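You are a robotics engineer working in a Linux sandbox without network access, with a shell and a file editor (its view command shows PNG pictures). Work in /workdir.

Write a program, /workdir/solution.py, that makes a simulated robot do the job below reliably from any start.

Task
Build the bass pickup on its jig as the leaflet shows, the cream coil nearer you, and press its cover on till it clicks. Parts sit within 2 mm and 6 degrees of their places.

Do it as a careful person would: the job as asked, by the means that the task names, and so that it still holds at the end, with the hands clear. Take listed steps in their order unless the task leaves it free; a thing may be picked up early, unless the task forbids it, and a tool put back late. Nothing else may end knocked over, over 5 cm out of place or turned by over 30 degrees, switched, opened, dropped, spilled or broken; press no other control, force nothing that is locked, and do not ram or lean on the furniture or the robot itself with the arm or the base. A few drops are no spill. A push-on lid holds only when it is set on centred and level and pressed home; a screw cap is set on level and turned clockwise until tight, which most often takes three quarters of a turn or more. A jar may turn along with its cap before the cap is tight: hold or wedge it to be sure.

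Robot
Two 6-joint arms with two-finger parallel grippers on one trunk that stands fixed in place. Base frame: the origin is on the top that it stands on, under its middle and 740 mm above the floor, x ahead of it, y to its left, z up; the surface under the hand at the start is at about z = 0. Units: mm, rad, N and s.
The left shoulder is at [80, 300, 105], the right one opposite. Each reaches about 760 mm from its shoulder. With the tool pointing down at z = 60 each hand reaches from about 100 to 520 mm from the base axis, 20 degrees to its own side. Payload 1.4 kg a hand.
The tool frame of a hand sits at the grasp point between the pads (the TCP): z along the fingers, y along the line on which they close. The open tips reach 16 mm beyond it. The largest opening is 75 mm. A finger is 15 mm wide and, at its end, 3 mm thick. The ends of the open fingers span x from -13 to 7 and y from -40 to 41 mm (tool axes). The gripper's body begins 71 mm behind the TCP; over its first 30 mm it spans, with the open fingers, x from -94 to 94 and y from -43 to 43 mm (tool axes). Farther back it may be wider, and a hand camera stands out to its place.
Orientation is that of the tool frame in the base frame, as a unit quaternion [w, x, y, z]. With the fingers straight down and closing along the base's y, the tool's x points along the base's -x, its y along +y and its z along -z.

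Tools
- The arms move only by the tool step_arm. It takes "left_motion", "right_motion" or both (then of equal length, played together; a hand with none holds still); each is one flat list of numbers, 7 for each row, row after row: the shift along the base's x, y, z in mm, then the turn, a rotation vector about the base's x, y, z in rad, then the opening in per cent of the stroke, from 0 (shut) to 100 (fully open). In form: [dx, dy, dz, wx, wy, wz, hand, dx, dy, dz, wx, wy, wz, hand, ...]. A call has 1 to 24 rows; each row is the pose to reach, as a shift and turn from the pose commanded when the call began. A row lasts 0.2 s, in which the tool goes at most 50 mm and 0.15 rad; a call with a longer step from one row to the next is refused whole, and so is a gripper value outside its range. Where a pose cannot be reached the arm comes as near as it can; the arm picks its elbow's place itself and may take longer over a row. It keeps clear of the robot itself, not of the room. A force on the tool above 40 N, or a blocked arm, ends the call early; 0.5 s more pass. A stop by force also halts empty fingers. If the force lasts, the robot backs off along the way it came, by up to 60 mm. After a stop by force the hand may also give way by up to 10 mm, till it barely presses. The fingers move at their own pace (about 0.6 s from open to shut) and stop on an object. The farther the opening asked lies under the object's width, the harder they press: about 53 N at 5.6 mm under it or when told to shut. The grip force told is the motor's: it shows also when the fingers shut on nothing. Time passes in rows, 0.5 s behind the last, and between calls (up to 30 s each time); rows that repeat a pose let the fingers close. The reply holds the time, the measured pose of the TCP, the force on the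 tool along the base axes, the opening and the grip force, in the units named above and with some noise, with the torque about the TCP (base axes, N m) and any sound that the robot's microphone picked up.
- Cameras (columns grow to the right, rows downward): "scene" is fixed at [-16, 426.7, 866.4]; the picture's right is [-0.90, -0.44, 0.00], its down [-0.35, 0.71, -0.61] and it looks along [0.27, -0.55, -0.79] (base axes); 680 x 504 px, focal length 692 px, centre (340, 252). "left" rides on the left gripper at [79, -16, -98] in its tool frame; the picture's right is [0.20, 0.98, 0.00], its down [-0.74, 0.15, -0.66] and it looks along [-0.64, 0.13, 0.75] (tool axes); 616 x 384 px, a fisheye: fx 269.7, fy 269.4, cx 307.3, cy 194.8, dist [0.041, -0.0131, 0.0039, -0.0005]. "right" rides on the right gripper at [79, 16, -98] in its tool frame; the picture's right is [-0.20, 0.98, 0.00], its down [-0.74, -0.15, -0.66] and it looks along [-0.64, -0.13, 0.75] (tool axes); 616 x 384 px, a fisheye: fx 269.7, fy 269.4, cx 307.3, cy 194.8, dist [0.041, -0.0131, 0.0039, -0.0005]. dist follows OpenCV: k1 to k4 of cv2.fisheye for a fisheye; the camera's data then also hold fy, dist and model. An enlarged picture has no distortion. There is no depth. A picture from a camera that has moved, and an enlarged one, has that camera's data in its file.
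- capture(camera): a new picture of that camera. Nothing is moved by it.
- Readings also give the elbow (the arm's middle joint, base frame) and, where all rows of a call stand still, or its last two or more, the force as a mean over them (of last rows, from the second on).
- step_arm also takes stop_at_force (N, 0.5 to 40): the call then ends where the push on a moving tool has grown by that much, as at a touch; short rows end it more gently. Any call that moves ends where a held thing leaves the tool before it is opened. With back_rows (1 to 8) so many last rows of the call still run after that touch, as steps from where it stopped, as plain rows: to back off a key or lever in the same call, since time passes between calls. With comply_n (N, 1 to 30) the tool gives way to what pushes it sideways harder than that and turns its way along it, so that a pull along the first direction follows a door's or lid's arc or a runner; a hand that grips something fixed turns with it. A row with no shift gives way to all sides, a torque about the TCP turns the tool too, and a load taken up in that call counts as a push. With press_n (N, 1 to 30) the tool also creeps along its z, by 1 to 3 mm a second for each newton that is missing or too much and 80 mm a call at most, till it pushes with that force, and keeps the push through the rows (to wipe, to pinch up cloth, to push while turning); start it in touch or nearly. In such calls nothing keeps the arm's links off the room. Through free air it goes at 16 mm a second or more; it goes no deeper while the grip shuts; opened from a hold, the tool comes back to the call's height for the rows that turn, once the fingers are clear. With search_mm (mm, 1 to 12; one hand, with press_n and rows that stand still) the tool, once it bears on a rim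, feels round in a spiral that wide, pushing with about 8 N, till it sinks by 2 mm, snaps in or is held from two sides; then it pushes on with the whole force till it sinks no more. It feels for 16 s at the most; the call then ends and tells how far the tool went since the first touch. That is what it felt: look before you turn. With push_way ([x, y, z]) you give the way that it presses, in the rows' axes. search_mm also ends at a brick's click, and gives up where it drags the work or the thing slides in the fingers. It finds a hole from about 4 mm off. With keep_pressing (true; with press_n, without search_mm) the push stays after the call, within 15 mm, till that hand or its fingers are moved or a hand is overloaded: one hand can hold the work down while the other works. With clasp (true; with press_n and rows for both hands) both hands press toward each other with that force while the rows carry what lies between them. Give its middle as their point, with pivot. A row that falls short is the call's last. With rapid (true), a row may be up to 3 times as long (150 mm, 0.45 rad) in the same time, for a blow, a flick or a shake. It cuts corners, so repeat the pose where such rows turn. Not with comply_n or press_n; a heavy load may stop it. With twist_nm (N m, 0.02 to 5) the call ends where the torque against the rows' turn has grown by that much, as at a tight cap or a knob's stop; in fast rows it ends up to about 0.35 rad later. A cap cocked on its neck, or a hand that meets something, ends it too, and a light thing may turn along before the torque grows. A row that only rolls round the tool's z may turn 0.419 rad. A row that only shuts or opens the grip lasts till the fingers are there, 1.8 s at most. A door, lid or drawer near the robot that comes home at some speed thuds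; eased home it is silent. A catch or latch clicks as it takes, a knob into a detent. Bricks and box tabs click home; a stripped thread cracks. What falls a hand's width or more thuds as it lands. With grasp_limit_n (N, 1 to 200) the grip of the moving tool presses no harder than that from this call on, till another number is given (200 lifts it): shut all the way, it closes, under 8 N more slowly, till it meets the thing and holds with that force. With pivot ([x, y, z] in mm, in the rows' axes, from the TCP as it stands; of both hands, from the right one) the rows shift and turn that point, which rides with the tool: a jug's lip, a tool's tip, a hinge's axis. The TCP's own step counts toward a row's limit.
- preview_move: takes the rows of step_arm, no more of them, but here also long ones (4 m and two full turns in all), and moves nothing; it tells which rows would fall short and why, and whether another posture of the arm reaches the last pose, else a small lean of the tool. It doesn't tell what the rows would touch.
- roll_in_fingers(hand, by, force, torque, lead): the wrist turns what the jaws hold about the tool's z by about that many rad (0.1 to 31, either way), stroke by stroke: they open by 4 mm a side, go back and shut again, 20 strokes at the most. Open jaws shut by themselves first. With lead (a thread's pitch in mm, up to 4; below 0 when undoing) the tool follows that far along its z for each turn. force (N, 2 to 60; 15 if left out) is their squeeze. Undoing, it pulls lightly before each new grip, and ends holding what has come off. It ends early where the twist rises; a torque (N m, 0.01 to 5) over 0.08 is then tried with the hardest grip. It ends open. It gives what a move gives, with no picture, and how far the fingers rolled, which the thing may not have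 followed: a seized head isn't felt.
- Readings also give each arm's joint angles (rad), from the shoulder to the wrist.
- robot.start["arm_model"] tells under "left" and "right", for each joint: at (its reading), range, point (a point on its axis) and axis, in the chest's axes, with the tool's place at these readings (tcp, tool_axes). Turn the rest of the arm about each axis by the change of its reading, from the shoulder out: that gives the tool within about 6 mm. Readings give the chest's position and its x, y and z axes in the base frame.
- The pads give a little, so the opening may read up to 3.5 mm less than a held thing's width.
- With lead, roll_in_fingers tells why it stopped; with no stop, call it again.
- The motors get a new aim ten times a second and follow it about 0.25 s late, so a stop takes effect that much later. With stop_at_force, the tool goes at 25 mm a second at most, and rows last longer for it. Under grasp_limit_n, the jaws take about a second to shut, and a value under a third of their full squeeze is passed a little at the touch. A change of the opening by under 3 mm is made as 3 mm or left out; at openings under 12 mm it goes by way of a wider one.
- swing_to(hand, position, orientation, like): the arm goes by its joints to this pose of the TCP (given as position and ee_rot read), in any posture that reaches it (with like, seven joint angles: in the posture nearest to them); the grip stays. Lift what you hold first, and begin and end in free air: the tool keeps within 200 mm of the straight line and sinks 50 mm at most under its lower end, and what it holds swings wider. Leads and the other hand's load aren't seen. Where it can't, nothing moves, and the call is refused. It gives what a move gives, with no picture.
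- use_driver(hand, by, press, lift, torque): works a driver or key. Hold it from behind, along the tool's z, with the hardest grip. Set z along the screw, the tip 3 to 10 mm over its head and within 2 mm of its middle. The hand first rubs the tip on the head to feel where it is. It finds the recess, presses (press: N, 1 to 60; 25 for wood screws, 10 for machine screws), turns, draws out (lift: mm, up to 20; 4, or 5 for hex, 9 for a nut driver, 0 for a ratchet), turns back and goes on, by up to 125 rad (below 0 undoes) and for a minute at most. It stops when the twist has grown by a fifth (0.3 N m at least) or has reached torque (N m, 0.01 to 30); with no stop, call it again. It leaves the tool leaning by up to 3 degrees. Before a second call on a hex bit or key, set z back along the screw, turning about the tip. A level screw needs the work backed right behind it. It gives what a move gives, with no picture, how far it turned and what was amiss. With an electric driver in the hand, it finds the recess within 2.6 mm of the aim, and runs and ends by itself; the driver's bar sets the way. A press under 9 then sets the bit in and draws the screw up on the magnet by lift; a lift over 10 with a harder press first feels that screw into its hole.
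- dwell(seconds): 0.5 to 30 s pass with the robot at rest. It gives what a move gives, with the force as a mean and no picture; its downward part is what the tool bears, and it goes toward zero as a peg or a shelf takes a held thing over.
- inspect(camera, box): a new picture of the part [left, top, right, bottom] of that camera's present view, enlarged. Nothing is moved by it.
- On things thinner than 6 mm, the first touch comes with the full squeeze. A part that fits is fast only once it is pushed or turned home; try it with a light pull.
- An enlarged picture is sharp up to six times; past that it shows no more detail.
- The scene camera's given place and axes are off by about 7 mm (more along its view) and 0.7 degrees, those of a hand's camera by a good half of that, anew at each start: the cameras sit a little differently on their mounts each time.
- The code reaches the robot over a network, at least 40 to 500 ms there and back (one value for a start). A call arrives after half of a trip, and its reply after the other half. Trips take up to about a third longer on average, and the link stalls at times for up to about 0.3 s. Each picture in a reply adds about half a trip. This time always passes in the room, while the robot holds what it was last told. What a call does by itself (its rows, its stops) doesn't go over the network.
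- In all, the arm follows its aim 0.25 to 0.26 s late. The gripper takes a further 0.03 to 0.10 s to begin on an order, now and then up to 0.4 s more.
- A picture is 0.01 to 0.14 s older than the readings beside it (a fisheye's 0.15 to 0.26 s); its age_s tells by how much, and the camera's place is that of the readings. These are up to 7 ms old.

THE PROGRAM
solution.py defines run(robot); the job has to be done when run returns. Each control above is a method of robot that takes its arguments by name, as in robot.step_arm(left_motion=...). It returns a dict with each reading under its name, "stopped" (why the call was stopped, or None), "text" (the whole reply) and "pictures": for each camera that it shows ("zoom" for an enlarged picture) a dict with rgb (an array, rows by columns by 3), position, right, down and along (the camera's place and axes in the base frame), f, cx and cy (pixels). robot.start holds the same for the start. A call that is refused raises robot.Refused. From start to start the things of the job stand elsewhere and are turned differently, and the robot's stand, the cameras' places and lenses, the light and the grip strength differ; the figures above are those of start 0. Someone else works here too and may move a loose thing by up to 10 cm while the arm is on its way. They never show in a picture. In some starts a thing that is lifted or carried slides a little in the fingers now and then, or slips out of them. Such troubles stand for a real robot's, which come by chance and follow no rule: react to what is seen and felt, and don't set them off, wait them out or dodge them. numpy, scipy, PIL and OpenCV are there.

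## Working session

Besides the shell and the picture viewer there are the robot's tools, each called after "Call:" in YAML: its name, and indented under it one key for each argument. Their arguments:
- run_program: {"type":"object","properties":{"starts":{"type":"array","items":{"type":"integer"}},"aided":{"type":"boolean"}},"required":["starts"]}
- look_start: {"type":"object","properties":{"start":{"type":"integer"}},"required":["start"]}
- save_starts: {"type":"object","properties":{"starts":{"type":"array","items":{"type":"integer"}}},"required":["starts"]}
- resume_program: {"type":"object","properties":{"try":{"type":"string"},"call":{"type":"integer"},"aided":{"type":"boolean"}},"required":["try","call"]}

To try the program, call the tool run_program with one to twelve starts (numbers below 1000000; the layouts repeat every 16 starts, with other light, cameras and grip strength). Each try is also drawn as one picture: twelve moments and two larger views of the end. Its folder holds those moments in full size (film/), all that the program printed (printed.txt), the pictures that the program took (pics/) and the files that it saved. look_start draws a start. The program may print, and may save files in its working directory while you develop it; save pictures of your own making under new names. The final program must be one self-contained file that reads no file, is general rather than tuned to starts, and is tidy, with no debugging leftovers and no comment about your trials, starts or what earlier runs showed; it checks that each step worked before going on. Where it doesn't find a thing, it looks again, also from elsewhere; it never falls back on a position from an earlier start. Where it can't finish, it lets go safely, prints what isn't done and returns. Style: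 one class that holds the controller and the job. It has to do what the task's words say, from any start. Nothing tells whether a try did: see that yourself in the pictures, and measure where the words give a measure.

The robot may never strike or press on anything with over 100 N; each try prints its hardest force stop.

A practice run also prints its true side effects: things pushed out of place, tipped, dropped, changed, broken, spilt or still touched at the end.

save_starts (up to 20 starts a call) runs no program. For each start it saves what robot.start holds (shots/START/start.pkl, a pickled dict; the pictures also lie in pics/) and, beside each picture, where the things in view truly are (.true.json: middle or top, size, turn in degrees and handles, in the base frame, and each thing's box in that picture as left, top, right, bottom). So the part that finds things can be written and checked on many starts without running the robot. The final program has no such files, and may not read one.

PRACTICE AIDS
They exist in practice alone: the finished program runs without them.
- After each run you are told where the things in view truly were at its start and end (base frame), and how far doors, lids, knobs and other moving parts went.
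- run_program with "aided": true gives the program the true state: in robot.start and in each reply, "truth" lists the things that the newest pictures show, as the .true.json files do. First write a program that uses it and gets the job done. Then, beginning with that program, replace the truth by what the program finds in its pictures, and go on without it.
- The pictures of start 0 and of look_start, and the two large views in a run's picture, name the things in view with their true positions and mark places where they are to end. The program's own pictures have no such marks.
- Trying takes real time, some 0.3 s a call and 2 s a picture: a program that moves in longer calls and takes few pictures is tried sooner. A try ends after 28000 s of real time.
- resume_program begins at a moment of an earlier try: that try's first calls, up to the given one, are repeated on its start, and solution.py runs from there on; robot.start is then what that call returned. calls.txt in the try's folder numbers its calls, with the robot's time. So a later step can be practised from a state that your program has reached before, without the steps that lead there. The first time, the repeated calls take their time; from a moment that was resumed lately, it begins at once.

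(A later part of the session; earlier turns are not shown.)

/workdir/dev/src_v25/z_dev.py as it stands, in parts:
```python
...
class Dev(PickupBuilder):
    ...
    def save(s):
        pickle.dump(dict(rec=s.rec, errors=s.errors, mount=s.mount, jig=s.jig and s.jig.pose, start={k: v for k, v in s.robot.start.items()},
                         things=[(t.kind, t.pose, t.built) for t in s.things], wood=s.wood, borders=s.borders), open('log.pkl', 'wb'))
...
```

```bash
cd /workdir && cat dev/src/h_hand.py
```

```text
    # -------------------------------------------------------------------- handling

    def approach(self, part, seat, grasps, shut=False):
        """Brings the hand over a part; gives the hand's pose for the grasp in the part's frame."""
        for _ in range(3):
            self.rise()
            pick = self.plan_pick(part, seat, grasps, shut)
            grip, over, self.opening = inv(pick.grasp), pick.over, pick.gap
            self.tried.append(pick.hand)
            upright = self.raised(shift(*pick.hand[:3, 3]) @ turn(heading(over @ DOWN)) @ DOWN, CRUISE)
            self.travel(upright if lies(part.pose) and upright is not None and self.route(upright) else over)
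            if self.track(part, self.look(), rough=True):
                if norm(offset(self.hand, over)[3:]) > 0.2:
                    self.travel(over)
                return grip
            self.tried.pop()
        raise self.Setback(f"the {part.kind} does not stay in one place")

    def feel_top(self, part, grip):
        """Touches a part with the shut fingers, corrects its distance and tells how much higher it lay."""
        top, goal = apply(part.pose, (0, grip[1, 3], KINDS[part.kind].top)), part.pose @ grip
        sight = (self.hand @ self.mount)[:3, 3] - top
        hand = frame(goal[:3, :3], top - goal[:3, :3] @ [np.clip(-60 * grip[2, 0], -5.6, 5.6), 0, 0.2])
        opening, self.opening = self.opening, 0
        self.glide(shift(z=4) @ hand, 2.5)
        higher = self.touch_down(2) - hand[2, 3]
        if "out of reach" in self.reading["text"]:
            higher = min(higher, 0)
        self.note("felt", higher, self.reading["right_wrist_force"])  #D
        self.glide(shift(z=7) @ self.hand, 4)
        if norm((goal - hand)[:2, 3]) > 7:
            self.glide(shift(*(goal - hand)[:2, 3]) @ self.hand, 10)
        self.set_opening(opening)
        if higher > 4.5 or top[2] + higher < KINDS[part.kind].top - 6:
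            self.lose(part)
            raise self.Setback(f"the {part.kind} was not felt where it was seen")
        part.pose = shift(*sight * higher / sight[2]) @ part.pose
        return higher

    def reach_down(self, part, hand):
        """Lowers the open fingers beside a part; the joints stick and slip, so it may take several goes."""
        under, over = KINDS[part.kind].band
        self.glide(lifted(hand, 6), 6, stop_at_force=9)
        for _ in range(7):
            self.glide(hand, 4, stop_at_force=9)
            miss = self.hand[:3, 3] - hand[:3, 3]
            self.note("down", miss, self.reading["right_wrist_force"])  #D
            if norm(miss[:2]) < 2 and -under < miss[2] < over or miss[2] > 6:
                break
            if miss[2] > 0 and self.reading["right_wrist_force"][2] > 6:
                break
        if miss[2] > over + 1.2:
            raise self.Blocked(f"the fingers did not get down beside the {part.kind}")

    def pick(self, part, seat, grasps=None):
        """Takes hold of a part, with one of the given grasps or with one that suits its seat."""
        kind = KINDS[part.kind]
        grip = self.approach(part, seat, grasps)
        self.glide(lifted(part.pose @ grip, min(kind.top - kind.grip, 8) + 7), 15)
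        if lies(part.pose):
            self.reach_down(part, shift(z=2) @ part.pose @ grip)
            self.touch_down(2)
            self.note("bench", self.hand[2, 3] - (part.pose @ grip)[2, 3])  #D
            part.pose = shift(z=self.hand[2, 3] + 0.35 - (part.pose @ grip)[2, 3]) @ part.pose
        else:
            view = self.look(CLOSE)
            if not self.track(part, view, rough=False):
                raise self.Setback(f"the {part.kind} has moved")
            if kind.top - kind.grip < 5 and abs(self.feel_top(part, grip)) > 2.5:
                part.pose = self.track_part(view, part, rough=False, felt=True).pose
            self.reach_down(part, part.pose @ grip)
        self.close_on(part, span(part, inv(grip)))

    def close_on(self, part, width):
        """Shuts the fingers, which centre a part and square it up between them."""
        kind = KINDS[part.kind]
        self.set_opening(0, grasp_limit_n=kind.squeeze)
        self.note("grip", self.gap, self.reading["right_grip_force"])  #D
        if not width - 3.8 < self.gap < width + 0.7:
            self.set_opening(width + 12)
            self.lose(part)
            raise self.Blocked(f"the fingers did not close on the {part.kind}")
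        part.grasp = seen = inv(self.hand) @ part.pose
        if width == kind.width:
            middle = apply(seen, (0, 0, kind.grip))
            pitch = np.degrees(np.arctan2(-seen[0, 2], -seen[2, 2]))
            part.grasp = shift(middle[0], 0, middle[2]) @ DOWN @ turn(0, pitch) @ shift(z=-kind.grip)
        self.note("grasp", offset(part.grasp, seen) * [1, 1, 1, 57, 57, 57])  #D
        self.held, part.home = part, self.hand
        self.take_in(self.reading)

    def aim(self, host, local):
        """From a new picture, the pose that the held part has to reach."""
        view = self.look(WIDE if host is self.jig else CLOSE)
        self.sight_held(view)
        drift = self.sight_build(view)
        if host is self.jig:
            return drift @ host.pose @ local
        view.camera = inv(drift) @ view.camera
        return drift @ self.fit(view, host, spread(0.25, 0.05, 0.05, 0.25), 2).pose @ local

    def line_up(self, host, local):
        """Brings the held part to just over its seat, and gives that seat."""
        part, kind = self.held, KINDS[self.held.kind]
        ends = corners(*kind.blocks[0][3:5], 0, 0)
        for look in range(4):
            seat = self.aim(host, local)
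            above = part.pose[2, 3] - seat[2, 3]
            miss = np.abs(apply(shift(z=-above) @ part.pose, ends) - apply(seat, ends)).max()
            self.note("aim", offset(seat, part.pose) * [1, 1, 1, 57, 57, 57], miss)  #D
            if look == 3 or miss < 0.5 * look + (0.9 if part.kind == "pole" else 0.4) and above < kind.lead + 7:
                return seat
            self.glide(shift(z=kind.lead + 4.5) @ seat @ inv(part.grasp), 12, shake=True)

    def feel_jig(self, hand, point):
        """Gives the level at which the hand truly has a pose over the jig, where it bears with `point`.

        It is felt on the free strip of the jig's top, which the arm's errors shift alike.
        """
        x, y, _ = apply(inv(self.jig.pose), point)
        way = apply(self.jig.pose, (x, np.copysign(39, y), JIG)) - point
        start = self.hand
        self.glide(shift(*way[:2]) @ start)
        self.glide(shift(*way) @ shift(z=6) @ hand, 12, shake=True)
        level = self.touch_down() - way[2]
        self.note("jig", level - hand[2, 3])  #D
        self.glide(shift(*way[:2]) @ start, 12)
        self.glide(start)
        return level

    def stands_at(self, level):
        """Corrects how the held part hangs in the fingers, knowing the level that it stands on."""
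        part, kind = self.held, KINDS[self.held.kind]
        sight = (self.hand @ self.mount)[:3, 3] - apply(part.pose, (-kind.blocks[0][3], 0, kind.top))
        self.note("stands", level - part.pose[2, 3])  #D
        part.pose = shift(*sight * (level - part.pose[2, 3]) / sight[2]) @ part.pose
        part.grasp = inv(self.hand) @ part.pose

    def wiggle(self, host, local, radius, caught):
        """Circles and twists the held part under a light push till it drops in; gives its height over the seat."""
        part, kind = self.held, KINDS[self.held.kind]
        seat = self.line_up(host, local)
        self.glide(shift(z=kind.lead + 1) @ seat @ inv(part.grasp), 2.5)
        if part.kind == "pole":
            self.touch_down()
            self.note("plain", part.pose[2, 3] - seat[2, 3], caught)  #D
            if part.pose[2, 3] - seat[2, 3] >= caught:
                self.play([self.pose_at(self.q)] * 2, press_n=4, search_mm=2 + radius, push_way=[0, 0, -1])
        else:
            flat, k = frame(self.hand[:3, :3].T), np.arange(24)
            sizes = radius * np.clip(np.minimum(k - 1, 11 - k / 2) / 4, 0, 1)
            circle = np.c_[np.cos(k), np.sin(k), np.sin(1.6 * k) / 2] * sizes[:, None]
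            self.bear_down(2 + radius / 3, [flat @ shift(x, y) @ turn(yaw) @ inv(flat) for x, y, yaw in circle])
        self.note("at", offset(seat, part.pose) * [1, 1, 1, 57, 57, 57], self.reading["right_wrist_force"])  #D
        height = part.pose[2, 3] - seat[2, 3]
        if part.kind == "pole" and caught < height < kind.lead + 4:
            self.stands_at(seat[2, 3] + kind.lead)
        return height

    def tip_in(self, host, local, radius):
        """Feeds one end of a held bar into its bracket, then lowers the other while it sways."""
        part = self.held

        def posture(along, across, yaw, tip):
            return shift(along - 34, across) @ turn(yaw, -tip) @ shift(34)

        entry, moves = posture(3.5, 0, 0, 3.5), []
        self.line_up(host, local @ entry)
        self.touch_down(2.5)
        for k in range(72):
            sway = np.sin(k * np.pi / 4)
            moves.append(posture(np.interp(k, (0, 20, 62, 69), (3.5, -4, -3, 0)),
                                 sway * (2.5 + 0.6 * radius) * np.interp(k, (26, 33), (1, 0)),
                                 sway * (0.5 + radius) * np.interp(k, (30, 34, 60, 69), (0, 1, 1, 0)),
                                 np.interp(k, (28, 34, 62), (3.5, 2, 0))))
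        self.bear_down(2, [part.grasp @ inv(entry) @ move @ inv(part.grasp) for move in moves])

    def insert(self, part, host, local, caught):
        """Works the held part into its seat till it is less than `caught` above it."""
        for radius in (2, 2.5, 3.5, 2.5):
            if part.kind in BARS:
                seat = host.pose @ local
                floor = self.feel_jig(seat @ inv(part.grasp), seat[:3, 3])
                self.tip_in(host, local, radius)
                height = self.touch_down() - floor
            else:
                height = self.wiggle(host, local, radius, caught)
            self.note("HEIGHT", height, caught, self.reading["right_wrist_force"])  #D
            if height < caught:
                return
            self.glide(shift(z=18 if part.kind in BARS else 6) @ self.hand, 5)
        raise self.Setback(f"the {part.kind} does not go into its seat")

    def place(self, part, host, local):
        """Carries the held part to its seat and lets it go there; one that slips over its seat may be in it."""
        kind = KINDS[part.kind]
        self.rise()
        self.sight_held(self.look(CLOSE))
        plan = self.plan_release(part, part.grasp, host.pose @ local)
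        if not plan:
            raise self.Setback(f"the {part.kind} cannot be brought to its seat as it is held")
        _, hand, pose, lift = plan
        self.travel(shift(z=max(kind.lead + 12, CRUISE - pose[2, 3])) @ hand)
        caught = min(kind.caught, lift + 5) if part.kind == "pole" else kind.caught
        try:
            self.insert(part, host, inv(host.pose) @ pose, caught)
        except self.Setback as setback:
            if self.held or norm(self.hand[:2, 3] - hand[:2, 3]) > 10:
                raise
            self.note("SETBACK at seat", setback)  #D
            self.things.append(part)
        self.let_go(part)

    def let_go(self, part):
        """Opens the fingers and draws them off upward, along their faces."""
        self.held = None
        self.set_opening(max(span(part, part.grasp) + 6, 12.5))
        across = self.hand[:3, 1]
        self.glide(shift(*22 * ((0, 0, 1) - across[2] * across)) @ self.hand, 6)

    def put_down(self, hand):
        """Lowers the held part toward this pose of the hand till it rests, and lets it go."""
        over = self.raised(hand, max(CRUISE - hand[2, 3], 20))
        self.travel(shift(z=20) @ hand if over is None else over)
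        self.glide(shift(z=6) @ hand, 10, stop_at_force=9)
        self.touch_down(2)
        self.let_go(self.held)

    def set_aside(self, part, attitude, grasps):
        """Sets the held part down where there is room for these grasps."""
        spot = self.free_spot(part, attitude, [part.grasp] + grasps)
        self.note("aside", spot[:3, 3], heading(spot))  #D
        self.put_down(spot @ inv(part.grasp))
        part.pose = spot

    def hemmed_in(self, part, seat=None):
        """Whether a part lies so near other things that no usual grasp is promising."""
        return next((pick.cost for pick in self.ranked_picks(part, seat)), np.inf) > 36

    def free_pole(self, pole):
        """Moves a lying pole into the open, by its sides or its ends, where it can be set upright."""
        ends = [(end_grasp(tilt, beside), 2 + abs(beside) / 2)
                for tilt, beside in ((0, 0), (0, 3), (0, 5.5), (20, -2), (20, -4.5), (39, -2), (39, -3.5))]
        self.pick(pole, None, [(lying_grasp(90, 12), 0)] + ends)
        self.set_aside(pole, shift(z=4.75) @ turn(0, -90) @ shift(z=-12), [lying_grasp(55)])

    def drag_way(self, part, grip):
        """The shift that brings a part to open ground within easy reach, while the hand bears on it with this grip."""
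        x, y, z = KINDS[part.kind].blocks[0][3:6]
        sides, margins = (apply(part.pose, patch(np.linspace(-x, x, 15), (-w, w), z + 1)) for w in (y, y + 9))

        def hindrance(way):
            passed, end = sides + np.linspace(0.1, 1, 10)[:, None, None] * way, shift(*way) @ part.pose @ grip
            radius = norm((end - self.shoulder)[:2, 3])
            return (np.maximum(-self.clearance(passed, part), 0).sum() / 2 + 5 * np.sum(self.inland(sides + way) < 5)
                    + np.sum(self.clearance(margins + way, part) < 0) + norm(way) / 15 + 100 * (self.hover(end) is None)
                    + max(self.awkwardness(shift(*-back * way) @ end, 0, part) for back in (0, 0.3, 0.6)) / 4
                    + max(abs(radius - 310) - 150, 0) / 3)

        bearings = heading(part.pose) + np.arange(0, 360, 30)
        return min((length * turn(yaw)[:3, 0] for length in (15, 30, 45, 70, 100) for yaw in bearings), key=hindrance)

    def drag_clear(self, part):
        """Presses the shut fingers on a part that they cannot get around, and drags it toward open ground."""
        top = shift(z=2 * KINDS[part.kind].blocks[0][5] + 2)
        touches = [(inv(top @ turn(yaw, -tilt, roll) @ DOWN @ shift(-5.6 * np.sign(tilt))), abs(roll) / 10)
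                   for yaw, tilt, roll in product((0, 90, 45, 135), (0, 10, 25, 39, -20), (0, -20, 20))]
        grip = self.approach(part, None, touches, shut=True)
        way = self.drag_way(part, grip)
        self.note("drag", way)  #D
        self.glide(shift(z=4) @ part.pose @ grip, 8)
        self.touch_down()
        start, ahead = self.hand, way * (1 + TRAIL / norm(way))
        self.bear_down(5, [inv(start) @ shift(*ahead * min(k / 20, 1)) @ start for k in range(24)])
        self.note("dragged", self.hand[:2, 3] - start[:2, 3])  #D
        part.pose = shift(*self.hand[:2, 3] - start[:2, 3]) @ part.pose
        self.glide(shift(z=15) @ self.hand, 6)

    def topple(self, part):
        """Sets a held part that stands on its side down aslant, so that it falls flat."""
        kind = KINDS[part.kind]
        aslant = turn(0, 0, 45) @ shift(y=kind.width / 2)
        self.set_aside(part, aslant, [])
        part.pose = part.pose @ inv(aslant) @ shift(y=-kind.top / 2)

    def turn_over(self, spacer):
        """Rolls a held spacer that lies on its side a quarter turn, holding it by its ends."""
        first, last = (inv(shift(0, -1, 3.6) @ turn(90, -tilt) @ DOWN) for tilt in (-24, 42))
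        spacer.kind = "spacer" + TIPPED
        self.set_aside(spacer, np.eye(4), [first, last])
        self.pick(spacer, None, [(first, 0)])
        spot = spacer.pose
        self.put_down(spot @ inv(last))
        spacer.pose = spot

    def take(self, part, seat, stuck):
        """Gets a part into the fingers the right way up; one that is `stuck` has withstood the usual grasps."""
        if stuck and part.kind == "plate":
            part.kind += BY_POSTS
            stuck = self.hemmed_in(part)
        if lies(part.pose):
            if stuck or self.hemmed_in(part, seat):
                self.free_pole(part)
        elif stuck and part.kind != "pole":
            part.kind = part.kind.replace(BY_POSTS, "")
            self.drag_clear(part)
        for _ in range(2):
            if plain(part.kind) in BARS and self.hemmed_in(part):
                self.drag_clear(part)
        for _ in range(3):
            tipped = part.kind.endswith(TIPPED)
            self.pick(part, None if tipped else seat)
            if plain(part.kind) == "spacer" and self.gap > ON_ITS_SIDE:
                self.turn_over(part)
            elif not tipped:
                return
            elif plain(part.kind) == "spacer":
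                self.put_down(part.home)
            else:
                self.topple(part)
            part.kind = plain(part.kind)
        raise self.Setback(f"the {part.kind} does not stay the right way up")

    def press(self, part, seat, force, spots):
        """Pushes with the shut fingers on spots along a part; gives its height over the seat as felt then."""
        top = apply(seat, (0, 0, KINDS[part.kind].top))
        above = max(part.pose[2, 3] - seat[2, 3], 0)
        options = [(tilt, shift(*top) @ turn(heading(self.jig.pose) + yaw, -tilt) @ DOWN)
                   for yaw in (180, 0) for tilt in (0, 10)]
        plan = self.best_reachable(options, 20)
        if not plan:
            raise self.Setback(f"the {part.kind} cannot be reached to press it")
        self.set_opening(0)
        self.travel(shift(z=above + 20) @ plan[1])
        heights = []
        for x in spots:
            aside = shift(*x * seat[:3, 0])
            hand = aside @ plan[1]
            self.glide(shift(z=above + 20) @ hand)
            level = self.feel_jig(hand, apply(aside, top))
            self.glide(shift(z=above + 6) @ hand, 8, shake=True)
            self.touch_down()
            self.bear_down(force, [np.eye(4)] * 12)
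            self.note("press", force, offset(hand, self.hand)[:3], self.reading["right_wrist_force"])  #D
            heights.append(self.touch_down() - level)
            self.note("FELT", heights[-1])  #D
            self.glide(shift(z=20) @ self.hand, 8)
        return max(heights)

    def snap_on(self, cover, seat):
        """Presses the cover in its middle, and then toward its ends, till it clicks."""
        for spot in (0, -19, 19, 0):
            if not self.clicked:
                self.press(cover, seat, 30, [spot])

    def seat_views(self, part, seat):
        """Pictures of a part that was let go, from where the hand is and, unless it is a pole, from its side."""
        views = [self.look(CLOSE)]
        if part.kind != "pole":
            over = shift(*seat[:2, 3], max(self.hand[2, 3], CRUISE))
            sides = [over @ turn(heading(seat) + yaw) @ DOWN for yaw in (90, -90, 60, -60, 120, -120)]
            side = next((side for side in sides if self.within_reach(side) and self.route(side)), None)
            if side is not None:
                self.travel(side)
                views.append(self.look(CLOSE))
        for view in views:
            view.camera = inv(self.sight_build(view)) @ view.camera
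        return views

    def seat_error(self, part, seat):
        """Looks at a part that was let go: how well it shows, and how far it is beside and over its seat."""
        kind, views, fits = KINDS[part.kind], self.seat_views(part, seat), []
        for x, z in product((0, -2, 2) if part.kind in BARS else (0,), np.linspace(0, min(kind.lead, 12), 4)):
            part.pose = seat @ shift(x, 0, z)
            if part.kind == "pole":
                fit = self.fit(views[0], part, spread(0.25, 2, 0.3, 0.1), 4)
                part.pose, shares = fit.pose, [fit.share]
            else:
                self.locate(part, views, spread(1.5, 1.5, 1, 1.5), 4, 0.2)
                self.locate(part, views, spread(1, 1, 1, 1), 3, 0.2)
                shares = self.locate(part, views, spread(0.15, 0.15, 0.2, 0.15), 2, 0.2)
            fits.append((np.mean(shares or [0]) - 0.004 * z, part.pose))
        share, part.pose = max(fits, key=lambda fit: fit[0])
        ends = corners(*kind.blocks[0][3:5], 0, 0)
        miss = np.abs(apply(inv(seat) @ part.pose, ends) - ends)
        self.note("SEAT", offset(seat, part.pose) * [1, 1, 1, 57, 57, 57], miss[:, :2].max(), miss[:, 2].max(), [f[0] for f in fits])  #D
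        return share, miss[:, :2].max(), miss[:, 2].max()

    # --------------------------------------------------------------------- the job

    def settle(self, part, seat):
        """Makes sure that a part that was let go is home; where the picture leaves doubt, a push tells."""
        share, across, height = self.seat_error(part, seat)
        if share < 0.6 and part.kind != "pole":
            self.lose(part)
            raise self.Setback(f"the {part.kind} does not show in its seat")
        if across > 2.5:
            home = False
        elif part.kind == "cover":
            self.snap_on(part, seat)
            home = self.clicked
        elif share < 0.6 or across > 1.1 or height > 1.3:
            height = self.press(part, seat, 8, (-27, 27) if part.kind in BARS else (0,))
            if height < -1.8:
                self.lose(part)
                raise self.Setback(f"the {part.kind} is not felt in its seat")
            home = height < KINDS[part.kind].proud
            if part.kind == "pole":
                part.pose = shift(z=height) @ seat
        else:
            home = True
        if not home:
            part.rating, part.misses = np.inf, 0
            raise self.Setback(f"the {part.kind} is not home")
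        if across < 1.1 and part.kind != "pole":
            seat = shift(*part.pose[:2, 3], seat[2, 3]) @ turn(heading(part.pose))
        part.pose, part.built = seat, True

    def build(self, kind, host, local):
        """Takes a part of this kind to its place on the host, trying again after setbacks."""
        self.tried, self.clicked, seat, blocked = [], False, host.pose @ local, 0
        for _ in range(15):
            try:
                if self.held:
                    self.put_down(self.held.home)
                part = self.choose(kind)
                self.note("==", part.kind, part.pose[:3, 3], lean(part.pose), self.reading["t"])  #D
                part.misses += 1
                if kind != "pole" and self.was_lost(kind) and part.rating < 0.55:
                    self.study(part)
                stuck, blocked = blocked > 1, blocked % 2
                self.take(part, seat, stuck)
                self.place(part, host, local)
                part.kind = kind
                return self.settle(part, seat)
            except self.troubles as setback:
                blocked += isinstance(setback, self.Blocked)
                print(f"Trying again: {setback}.")
                self.note("SETBACK", setback, traceback.format_exc()[-500:] * (not isinstance(setback, self.Setback)))  #D
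        raise self.Setback(f"the {kind} could not be put in its place")

    def prepare(self):
        """Finds the jig, calibrates the arm on it and maps the parts."""
        self.park_left_arm()
        for aside in (0, 12, -8):
            try:
                self.survey(aside)
                self.find_jig()
                self.calibrate()
                return self.find_parts()
            except self.troubles as setback:
                print(f"Looking again: {setback}.")
                self.note("SETBACK", setback, traceback.format_exc()[-500:] * (not isinstance(setback, self.Setback)))  #D
        raise self.Setback("the bench could not be surveyed")

    def withdraw(self):
        """Sets down what the hand still holds and takes the hand clear of the work."""
        if self.held:
            self.put_down(self.held.home)
        self.rise()
        self.glide(shift(z=30) @ self.hand)

    def run(self):
        steps = list(STEPS)
        try:
            self.prepare()
            while steps:
                kind, host, local = steps[0]
                self.build(kind, self.parts(host, built=True)[0], local)
                steps.pop(0)
            print("The pickup is built and its cover has clicked home.")
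        except Exception as setback:
            self.note("STOP", traceback.format_exc()[-500:])  #D
            print(f"Stopped: {setback}. Not fitted: {', '.join(kind for kind, _, _ in steps)}.")
        try:
            self.withdraw()
        except self.troubles as setback:
            print(f"The hand is not clear of the work: {setback}.")
```

```bash
cd /workdir && ls dev/*.py dev/*.sh | tr '\n' ' '; cat dev/src/z_dev.py | head -80; cat dev/src/e_see.py; python3 - <<'E'
from PIL import Image
ims=[Image.open(f'runs/048_start212/pics/{n:03d}_zoom.png').convert('RGB') for n in (37,39,42,44,47,83)]
W=640;H=int(640*ims[0].height/ims[0].width)
s=Image.new('RGB',(W*3,H*2))
for k,i in enumerate(ims): s.paste(i.resize((W,H)),(k%3*W,k//3*H))
s.save('v/s.png'); print(ims[0].size)
E
```

```text
dev/bord.py dev/build.py dev/bundle.py dev/cal1.py dev/cal2.py dev/cal3.py dev/d1.py dev/d10.py dev/d11.py dev/d2.py dev/d3.py dev/d4.py dev/d5.py dev/d6.py dev/d7.py dev/d8.py dev/d9.py dev/data.py dev/e1.py dev/e2.py dev/e3.py dev/e4.py dev/e5.py dev/e6.py dev/e7.py dev/e8.py dev/e9.py dev/ed.py dev/f1.py dev/f2.py dev/final_v24.py dev/final_v25.py dev/fr.py dev/fr2.py dev/fr3.py dev/fr4.py dev/fr5.py dev/hook.py dev/hook_drop.py dev/hook_late.py dev/hook_plain.py dev/hook_truth.py dev/kin.py dev/m1.py dev/m2.py dev/m3.py dev/n.sh dev/off.py dev/parts.py dev/plot.py dev/pr.py dev/pr2.py dev/pr3.py dev/pr4.py dev/pr5.py dev/pr6.py dev/pr7.py dev/pr8.py dev/pr9.py dev/s1.py dev/s2.py dev/s3.py dev/s4.py dev/servo.py dev/show.py dev/sim.py dev/survey_script.py dev/t1.py dev/t10.py dev/t11.py dev/t15.py dev/t2.py dev/t3.py dev/t4.py dev/t5.py dev/t6.py dev/t7.py dev/t8.py dev/t9.py dev/tb.py dev/tf.py dev/th.py dev/tp.py dev/tt.py dev/vis.py 

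import sys, pickle, time, traceback, os
sys.path.insert(0, '/workdir/dev')
np.set_printoptions(precision=2, suppress=True, linewidth=200)


class Counter:
    def __init__(s, r): s.r = r; s.n = 0; s.start = r.start; s.Refused = r.Refused
    def __getattr__(s, k):
        f = getattr(s.r, k)
        def g(**kw):
            s.n += 1
            return f(**kw)
        return g


class Dev(PickupBuilder):
    def __init__(s, robot):
        s.rec = []; s.out = open('notes.txt', 'w'); s.npic = 0
        super().__init__(Counter(robot))
    def note(s, *a):
        f = lambda x: '%.2f' % x if isinstance(x, (float, np.floating)) else str(np.round(x, 2)) if isinstance(x, (np.ndarray, list)) else str(x)
        print('%d' % s.robot.n, *map(f, a), file=s.out, flush=True)
    def odd(s, options):
        ex = [l for l in s.reading['text'].split('\n') if not l.startswith(('t:', 'left_', 'right_', 'chest', 'right joints allow', 'left joints allow'))]
        if ex or s.reading['stopped']: s.note('!!', s.reading['stopped'], ' / '.join(ex)[:400])
    def seen(s, view):
        view.n = s.robot.n
        s.rec.append(dict(n=view.n, q=view.q, gap=view.gap, camera=view.camera, f=view.f, centre=view.centre, fits=[], held=s.held.kind if s.held else None,
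                          things=[(t.kind, t.pose, t.built) for t in s.things]))
    def fitted(s, view, part, fit, edges=None):
        for r in s.rec[::-1]:
            if r['n'] == view.n:
                r['fits'].append((part.kind if part else 'build', view.camera, part.pose if part else None, fit.pose, fit.share, fit.count,
                                  (edges if part is None else s.open_edges(view, part)).astype(np.float32))); break
        if view.n == s.robot.n and VERBOSE: s.note("  fit", part.kind if part else 'build', fit.share, fit.count, *([offset(part.pose, fit.pose) * [1, 1, 1, 57, 57, 57]] if part else []))
    def save(s):
        pickle.dump(dict(rec=s.rec, errors=s.errors, mount=s.mount, jig=s.jig and s.jig.pose, start={k: v for k, v in s.robot.start.items()},
                         things=[(t.kind, t.pose, t.built) for t in s.things], wood=s.wood, borders=s.borders), open('log.pkl', 'wb'))
    @classmethod
    def resumed(cls, robot, run, call):
        import glob
        L = pickle.load(open(glob.glob('/workdir/runs/' + run.replace('_', '_start'))[0] + '/log.pkl', 'rb'))
        now = robot.start; robot.start = L['start']; s = cls(robot); s.robot.n = call
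        s.errors, s.mount = L['errors'], L['mount']
        for k in ('wood',):
            if L.get(k) is not None: setattr(s, k, L[k])
        if isinstance(L.get('borders'), list): s.borders = L['borders']
        r = [r for r in L['rec'] if r['n'] <= call][-1]
        s.things = [new_thing(k, p) for k, p, _ in r['things']]
        for t, (_, _, b) in zip(s.things, r['things']): t.built = b; t.rating = 0.5
        s.jig = s.parts('jig', True)[0]; s.body = s.parts('trunk') + s.parts('shoulder')
        F = sorted(glob.glob(glob.glob('/workdir/runs/' + run.replace('_', '_start'))[0] + '/pics/*_zoom.png'), key=lambda f: int(os.path.basename(f).split('_')[0]))
        V = []
        for f, x in list(zip(F, L['rec']))[:len(SURVEY)]:
            v = Record(rgb=cv2.GaussianBlur(cv2.imread(f)[:, :, ::-1].astype(np.float32), (0, 0), .6), f=x['f'], centre=x['centre'], mask=np.zeros((616, 616), np.uint8), q=x['q'], gap=x['gap'], n=x['n']); s.set_camera(v); V.append(v)
        s.first = Record(views=V, things=[new_thing(k, p) for k, p, _ in next(x for x in L['rec'] if len(x['things']) > 8)['things']])
        if 'right_ee_rot' not in now: now = robot.dwell(seconds=0.5)
        s.take_in(now); s.opening = 0 if r['held'] else s.gap
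        if r['held']:
            hand = s.pose_at(r['q'] + s.errors)
            s.held = min(s.parts(r['held']), key=lambda t: norm(t.pose[:3, 3] - hand[:3, 3]))
            s.held.grasp = inv(hand) @ s.held.pose; s.held.home = None; s.take_in(now)
        return s


RESUME = None; VERBOSE = False
exec(open('/workdir/dev/hook.py').read())


def run(robot):
    d = Hook.resumed(robot, *RESUME) if RESUME else Hook(robot)
    try:
        d.run()
    except Exception:
        print(traceback.format_exc()[-500:]); d.note(traceback.format_exc()[-600:])
    d.note('END t', d.reading['t']); d.save()
    # ---------------------------------------------------------------------- seeing

    def look(self, box=WIDE):
        view = make_view(self.robot.inspect(camera="right", box=box)["pictures"]["zoom"])
        view.q, view.gap = self.q, self.gap
        self.set_camera(view)
        self.seen(view)  #D
        return view

    def set_camera(self, view):
        """Gives a view its camera's pose, and masks the hand out of it."""
        hand = self.pose_at(view.q + self.errors)
        view.camera, view.mask = hand @ self.mount, np.zeros_like(view.mask)
        view.mask = masked(view, [apply(hand, body) for body in hand_bodies(view.gap)])

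    def open_edges(self, view, part):
        """The edges of a part that no other thing hides in a view."""
        eye = view.camera[:3, 3]
        edges = pole_edges(apply(inv(part.pose), eye)) if part.kind == "pole" else KINDS[part.kind].edges
        for thing in self.things:
            if thing is not part and norm(thing.pose[:2, 3] - part.pose[:2, 3]) < 220 and thing.kind != "bench":
                edges = edges[~hidden_by(thing, eye, apply(part.pose, edges[:, :3]))]
        return edges

    def fit(self, view, part, sigma, reach=4, moved=np.eye(4)):
        fit = fit_edges(view, part.pose @ moved, self.open_edges(view, part), sigma, reach=reach)
        self.fitted(view, part, fit)  #D
        return fit

    def locate(self, part, views, sigma, reach, least=0.5):
        """Refines a part's pose from the views that show `least` of it; tells how well each agrees."""
        fits = []
        for view in views:
            if in_sight(view.mask, pixels(view, apply(part.pose, KINDS[part.kind].edges[:, :3]))).mean() > least:
                fits.append(self.fit(view, part, sigma, reach))
        information, pull = np.diag(0.1 / sigma ** 2), np.zeros(6)
        for fit in fits:
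            trust = (fit.share / max(other.share + 1e-6 for other in fits)) ** 4
            W = trust * weight_of(4 * fit.information, spread(0.3, 0.3, 0.2, 0.2))
            information, pull = information + W.T @ W, pull + W.T @ W @ offset(part.pose, fit.pose)
        part.pose = nudge(part.pose, np.linalg.solve(information, pull))
        return [fit.share for fit in fits if fit.count > 20]

    def survey(self, aside=0):
        """Takes pictures of the whole bench, from places that lie `aside` degrees off the usual ones."""
        self.rise()
        self.set_opening(0)
        self.views = []
        for radius, bearing, yaw, tilt, z in SURVEY:
            place = self.shoulder @ turn(bearing - aside) @ shift(radius - aside, 0, z)
            self.travel(place @ turn(0, -tilt) @ turn(yaw) @ DOWN)
            self.views.append(self.look())

    def find_jig(self):
        edges, options = KINDS["jig"].edges, []
        for view in self.views:
            for score, pose in match_outline(view, edges, JIG, 1, (0.95, 1.02)):
                fit = fit_edges(view, pose, edges, spread(10, 10, 4, 5), reach=9)
                if fit.share > 0.8 and fit.count > 90:
                    options.append((score * fit.share * fit.count, fit.pose))
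        if not options:
            raise self.Setback("the jig was not found")
        pose = max(options, key=lambda option: option[0])[1]
        self.jig = new_thing("jig", shift(*pose[:2, 3]) @ turn(heading(pose) % 180 - 180))

    def views_round(self, pose, facing=0):
        """Takes close pictures of a place from all round; `facing` turns them all."""
        views = []
        for out, z, yaw, pitch, roll in ROUND:
            hand = shift(*pose[:2, 3], z) @ turn(facing + yaw) @ shift(out) @ turn(0, pitch, roll) @ DOWN
            if self.within_reach(hand) and self.awkwardness(hand, 0, None) < 3 and self.route(hand):
                self.travel(hand)
                views.append(self.look())
        return views

    def see_fingers(self):
        """Where the camera sees the fingers: their pose in its frame and a weight, for each opening."""
        mount, sights = self.mount, []
        for width in (75, 15, 0):
            self.set_opening(width)
            view = self.look(FINGERS)
            view.camera, view.mask = mount, np.zeros_like(view.mask)
            edges = finger_edges(self.gap if width else -2.22)
            pose = np.eye(4)
            if not sights:
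                pose = slide_onto(view, pose, edges, view.mask, 60, np.arange(0.88, 1.13, 0.02))
            fit = fit_edges(view, pose, edges, spread(4, 4, 0.4, 0.4), reach=3 if sights else 6)
            self.note("fingers", fit.share)  #D
            mount = inv(fit.pose) @ mount
            sights.append((inv(mount), weight_of(4 * fit.information, spread(0.03, 0.03, 0.05, 0.05))))
        return sights

    def calibrate(self):
        """Finds the joints' errors, the camera's place on the hand and the jig's pose together."""
        views, edges = self.views + self.views_round(self.jig.pose), KINDS["jig"].edges
        jig, mount = self.jig.pose, self.mount
        fingers = self.see_fingers()

        def model(x):
            return np.r_[0, x[:5]], nudge(mount, x[5:11]), nudge(jig, [*x[11:13], 0, 0, 0, x[13]])

        def misfit(x):
            errors, camera, pose = model(x)
            return np.concatenate([W @ offset(self.pose_at(q + errors) @ camera @ seen, pose) for q, seen, W in sights]
                                  + [W @ offset(camera @ seen, np.eye(4)) for seen, W in fingers]
                                  + [x[:5] / np.radians([0.4, 1, 1.3, 1.3, 3]), x[5:8] / 5, x[8:11] / 0.006])

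        x = np.zeros(14)
        for rough in (True, False):
            sights = []
            for view in views:
                pose = self.jig.pose
                if len(visible_edges(view, pose, edges, view.mask)[0]) > 100:
                    pose = slide_onto(view, pose, edges, view.mask, 44, (0.95, 1, 1.05)) if rough else pose
                    fit = fit_edges(view, pose, edges, spread(10, 10, 4, 5), reach=9 if rough else 3)
                    if fit.share > 0.8:
                        sights.append((view.q, inv(view.camera) @ fit.pose,
                                       weight_of(fit.information, spread(0.6, 0.4, 0.15, 0.15))))
            if len(sights) < 4:
                raise self.Setback("the jig showed in too few pictures to calibrate the arm")
            x = least_squares(misfit, x, x_scale="jac", loss="soft_l1").x
            self.errors, self.mount, self.jig.pose = model(x)
            for view in views:
                self.set_camera(view)
        self.note("cal", len(sights), np.degrees(x[:5]), x[5:8], self.jig.pose[:2, 3], np.std(misfit(x)))  #D
        self.wood = np.nanmedian([colour_at(view, apply(self.jig.pose, KINDS["jig"].face)) for view in views], axis=0)
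        self.jig.built = True
        self.things.append(self.jig)
        self.take_in(self.reading)

    def sight_build(self, view):
        """The move that takes the jig and the parts built on it to where a view shows them."""
        hand = shift(*(view.camera @ inv(self.mount))[:3, 3])
        group = [thing for thing in self.things if thing.built and thing.kind != "pole"]
        edges = np.vstack([carried(inv(hand) @ thing.pose, self.open_edges(view, thing)) for thing in group])
        fit = fit_around(view, hand, edges, spread(2, 0.8, 0.3, 0.4), 6)
        self.fitted(view, None, fit, edges)  #D
        if fit.share < 0.45:
            raise self.Setback("the jig does not show where it was")
        return fit.pose @ inv(hand)

    def sight_held(self, view):
        """Measures anew how the held part lies in the fingers, allowing that it has slid or tipped."""
        part, kind = self.held, KINDS[self.held.kind]
        steady = np.r_[0.4, 0.15, 0.2, np.radians([0.6, 0.3, 0.3])]
        options = [(0, self.fit(view, part, steady, 3))]
        if options[0][1].share < 0.92:
            options += [(0.025 * abs(x), self.fit(view, part, steady * [3, 1, 1, 1, 1, 1], 3, shift(x)))
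                        for x in (-3.2, -1.6, 1.6, 3.2)]
        chance = np.clip(7 / (options[0][1].count + 1), 0.06, 0.2)
        if max(fit.share for _, fit in options) < 1 - 0.85 * chance:
            slides = product(np.arange(-4, min(kind.top - kind.grip, 13), 2), (0, -6, 6))
            moves = [shift(z=kind.grip - z) @ turn(0, pitch) @ shift(z=-kind.grip) for z, pitch in slides]
            options += [(chance, self.fit(view, part, steady * [3, 1, 6, 1, 6, 1], 4, move)) for move in moves]
        fit = max(options, key=lambda option: option[1].share - option[0])[1]
        self.note("held", fit.share, offset(part.pose, fit.pose) * [1, 1, 1, 57, 57, 57], [max([f.share for h, f in o], default=0) for o in (options[:1], [o for o in options[1:] if o[0] != chance], [o for o in options if o[0] == chance])])  #D
        if fit.share < 0.4:
            raise self.Setback(f"the {part.kind} does not show in the fingers")
        part.pose, part.grasp = fit.pose, inv(self.hand) @ fit.pose
Traceback (most recent call last):
  File "<stdin>", line 2, in <module>
FileNotFoundError: [Errno 2] No such file or directory: 'runs/048_start212/pics/083_zoom.png'
```

View /workdir/v/s.png

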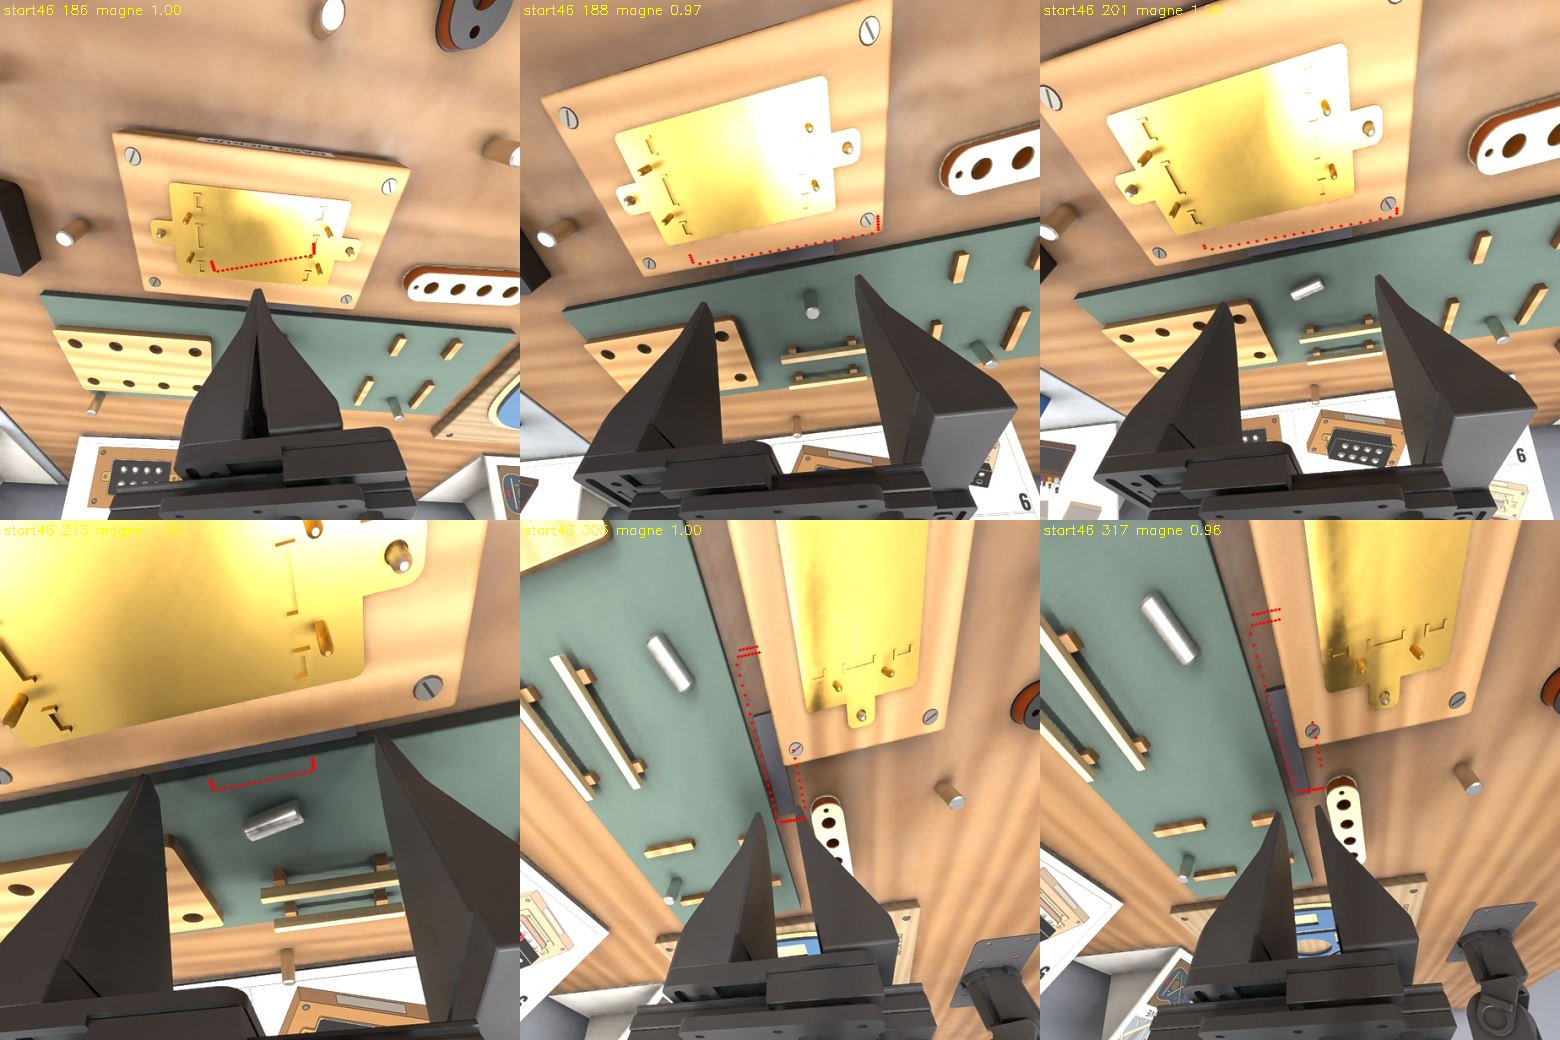

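```bash
cd /workdir && cat dev/src/g_job.py; sed -n '/^KINDS/,/^STEPS/p' solution.py
```

```text
    # -------------------------------------------------------------------- planning

    def awkwardness(self, hand, gap, part):
        """A cost for a hand that is near other things."""
        cloud = hand_cloud(gap)
        points = apply(shift(z=1.5) @ hand, cloud)
        near = [thing for thing in self.things if thing is not part
                and (thing.kind in ("bench", "mat") or norm(thing.pose[:2, 3] - hand[:2, 3]) < 240)]
        room = np.array([distances(thing, points) for thing in near] + [self.headroom(points)])
        room = (room + 0.07 * cloud[:, 2]).min(1)
        return (np.exp((1 - np.maximum(room, -2)) / 1.5) + 10 * np.maximum(-room, 0)).sum() + crowding(hand, gap)

    def grasps(self, part):
        """The ways to take a part: its pose in the hand, and a cost."""
        kind = KINDS[part.kind]
        if part.kind != "pole":
            for tilt, (along, cost) in product(TILTS, kind.holds):
                dip = 5.6 * abs(np.sin(np.radians(tilt)))
                yield inv(shift(along, 0, kind.grip + dip) @ turn(0, -tilt) @ DOWN), cost
        elif lies(part.pose):
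            for tilt in (48, 55, 62, 70):
                yield lying_grasp(tilt), 0
        else:
            for tilt, roll in [*product(TILTS, [0]), *product((0, -15, -30), (-18, 18, -28, 28))]:
                yield inv(shift(z=kind.grip) @ turn(0, -tilt, roll) @ DOWN), abs(roll) / 2
            for tilt in (-20, -28, -32, -36, -43):  # with the fingers' front edge
                yield inv(shift(z=kind.grip) @ turn(0, -tilt) @ DOWN @ shift(-2.5)), 6

    def alike(self, kind, pose):
        """The poses in which a part looks the same."""
        if kind == "pole" and lies(pose):
            level = shift(*apply(pose, (0, 0, 12))) @ turn(np.degrees(np.arctan2(pose[1, 2], pose[0, 2])))
            return [level @ turn(yaw, 90) @ turn(spin) @ shift(z=-12) for yaw in (0, 180) for spin in (0, 180)]
        return [pose @ turn(yaw) for yaw in range(0, 360, 15 if kind == "pole" else 180)]

    def best_reachable(self, options, rise):
        """The cheapest of (cost, hand pose, ...) that the arm reaches, and from above."""
        for option in sorted(options, key=lambda option: option[0]):
            hand = option[1]
            if self.within_reach(hand) and self.within_reach(shift(z=rise) @ hand, 0.02):
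                return option
        return None

    def hover(self, hand):
        """The pose in free air from which the hand goes down to this one, if the arm reaches both."""
        if self.within_reach(hand, 0.035) and self.within_reach(shift(z=12) @ hand, 0.015):
            return self.raised(hand, max(CRUISE - hand[2, 3], 20))
        return None

    def plan_release(self, part, grasp, seat):
        """A cost, the hand's pose with the part seated, that pose of the part, and the height to let go at."""
        kind, options = KINDS[part.kind], []
        gap = max(kind.width + 6, 12.5)
        fingers = np.vstack([hand_cloud(gap), hand_cloud(kind.width - 1)])
        for pose in self.alike(part.kind, seat):
            hand = pose @ inv(grasp)
            if self.within_reach(hand):
                lifts = np.arange(0, kind.drop + 0.01, kind.drop / 12)
                points = apply(hand, fingers) + lifts[:, None, None] * [0, 0, 1]
                free = self.clearance(points, part).min(1) > -0.05
                lift = lifts[free.argmax()] if free.any() else kind.drop
                cost = self.awkwardness(shift(z=lift) @ hand, gap, part) + steepness(hand) + lift / 3
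                options.append((cost, hand, pose, lift))
        return self.best_reachable(options, kind.lead + 12)

    def ranked_picks(self, part, seat, grasps=None, shut=False):
        """Yields the ways to take a part, and to bring it to its seat if one is given, the cheapest first."""
        picks, ready, releases = [], [], {}
        for grasp, cost in grasps or self.grasps(part):
            for pose, spare in product(self.alike(part.kind, part.pose), (16,) if shut else (16, 8, 5)):
                hand = pose @ inv(grasp)
                repeats = sum(same_place(hand, old) for old in self.tried)
                gap = 0 if shut else min(span(part, grasp) + spare, 75)
                picks.append(Record(cost=cost + steepness(hand) + 4 * repeats + 16 / spare - 1,
                                    hand=hand, gap=gap, grasp=grasp))
        for pick in sorted(picks, key=lambda pick: pick.cost):
            while ready and ready[0].cost <= pick.cost:
                yield ready.pop(0)
            pick.over = self.hover(pick.hand) if lean(pick.hand) > 120 else None
            if pick.over is not None:
                if id(pick.grasp) not in releases:
                    releases[id(pick.grasp)] = (0,) if seat is None else self.plan_release(part, pick.grasp, seat)
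                if releases[id(pick.grasp)]:
                    pick.lift = releases[id(pick.grasp)][-1]  #D
                    pick.cost += self.awkwardness(pick.hand, pick.gap, part) + releases[id(pick.grasp)][0]
                    ready = sorted(ready + [pick], key=lambda other: other.cost)
        yield from ready

    def plan_pick(self, part, seat, grasps, shut):
        """The best way to take a part that the robot permits; its check goes by the fingers' present opening."""
        refused = []
        for pick in self.ranked_picks(part, seat, grasps, shut):
            if pick.cost > 250 or len(refused) > 40:
                break
            if any(same_place(pick.hand, old.hand, 2) and pick.gap >= old.gap for old in refused):
                continue
            last = self.as_read(shift(z=-2) @ pick.hand)
            if self.near_body([last]):
                self.set_opening(pick.gap)
            if self.route(pick.over, (last,)):
                self.note("plan", pick.cost, 180 - lean(pick.hand), heading(pick.hand @ DOWN), pick.gap, pick.lift, len(refused), crowding(pick.hand, pick.gap))  #D
                part.pose = pick.hand @ pick.grasp
                return pick
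            refused.append(pick)
        raise self.Blocked(f"no grasp of the {part.kind} is within reach")

    def free_spot(self, part, attitude, grasps):
        """A pose in this attitude on the open bench, at which these grasps of a part are easy."""
        places = self.grid(25).reshape(-1, 3)
        places = places[(places[:, 0] > 90) & (self.inland(places) > 45)]
        others = [thing for thing in self.things if thing is not part and thing.kind != "bench"]
        room = np.min([distances(thing, places + [0, 0, 3]) for thing in others] + [self.inland(places) - 10]
                      + [distances(thing, places) - 70 for thing in self.body], axis=0)
        costs = np.maximum(60 - room, 0) / 5 + np.abs(norm(places - self.shoulder[:3, 3], axis=1) - 250) / 40
        options = []
        for k, yaw in product(np.argsort(costs)[:60], range(0, 360, 30)):
            pose = shift(*places[k]) @ turn(yaw) @ attitude
            hands = [(pose @ inv(grasp), min(span(part, grasp) + 16, 75)) for grasp in grasps]
            options.append((costs[k] + sum(self.awkwardness(hand, gap, part) for hand, gap in hands), pose, hands))
        for _, pose, hands in sorted(options, key=lambda option: option[0]):
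            if all(self.hover(hand) is not None and not self.near_body([self.as_read(hand)]) for hand, _ in hands):
                self.note("spot", _)  #D
                return pose
        raise self.Setback(f"there is no free place to set the {part.kind} down")

KINDS = {
    "plate": Record(edges=plate_edges(), count=1, width=54,
                    blocks=[block(49, 27, SHEET, 3), block(62, 7, SHEET, 4)]
                    + [block(1.5, 1.5, SHEET + 12, 1.5, at) for at in product((-39.2, 39.2), (-ROW, ROW))],
                    top=SHEET, level=8, face=patch(range(-40, 41, 8), range(-20, 21, 8), SHEET),
                    tint=((0.35, 0.88, 0.3, 0), (2.5, 1.35, 1, 2)),
                    grip=-0.8, band=(1.7, 1), holds=near_middle(8), squeeze=45, lead=6, caught=3.8, drop=3, proud=1.2),
    "cover": Record(edges=cover_edges(), blocks=[block(48, 26, 22, 4)], count=1, width=52,
                    top=22, level=22, face=patch(range(-40, 41, 8), (-21, 0, 21), 22), tint=DARK,
                    grip=9, band=(2.5, 2.5), holds=near_middle(12), squeeze=25, lead=21, caught=8, drop=6),
    "black coil": coil(5, (1.5, 2), DARK),
    "cream coil": coil(10, (0.9, 0.8), ((0.9, 1.08, 1.02, 0), (2.3, 1.42, 1.6, 2))),
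    "magnet": bar(12, 6, 1.8, 1, DARK),
    "spacer": bar(5, 6, 1.8, 2, PALE),
    "black coil" + TIPPED: tipped_coil(),
    "cream coil" + TIPPED: tipped_coil(),
    "magnet" + TIPPED: bar(6, 12, 7.2, 1, DARK),
    "spacer" + TIPPED: bar(6, 5, 1.5, 2, PALE),
    "pole": Record(blocks=[block(4.75, 4.75, 24, 4.75)], count=8, width=9.5,
                   top=24, face=np.linspace((0, 0, 6), (0, 0, 22), 5),
                   grip=16, band=(2, 1.6), squeeze=30, lead=19, caught=15.5, drop=13, proud=1.5),
    "jig": Record(edges=jig_edges(), face=patch(range(-70, 71, 5), (-42, -38, 38, 42), JIG),
                  blocks=[block(75, 45, JIG, 4)] + [block(2, 2, JIG + 6, 2, (x, 0)) for x in (-56, 56)]),
    "mat": Record(edges=rounded(190, 62, 2, 8, (60, 24, 0)),
                  blocks=[block(190, 62, 8), block(64, 39.5, 15, 0, (126, 6))]
                  + [block(3.3, half, 15, 0, (x, y)) for half, xs, y in RESTS for x in xs]),
    "bench": Record(blocks=[block(2000, 2000, 50)]),
    "trunk": Record(blocks=[block(66, 66, 50, 66), block(52, 52, 112, 52)]
                    + [block(38, 38, top, 38, (x, 0)) for x, top in ((-20, 150), (-50, 200), (-80, 260), (-120, 900))]),
    "shoulder": Record(blocks=[block(45, 45, 130, 30), block(36, 98, 6)]),
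}
KINDS["plate" + BY_POSTS] = variant(KINDS["plate"], width=2 * ROW + 3, top=SHEET + 12, grip=6, band=(1.8, 2),
                                    holds=[(-39.2, 0), (39.2, 0)])

# The leaflet's steps: a part, what it goes on and its place there. The jig's y points away from the robot.
STEPS = [("plate", "jig", shift(z=JIG)), ("magnet", "plate", shift(z=SHEET)),
```

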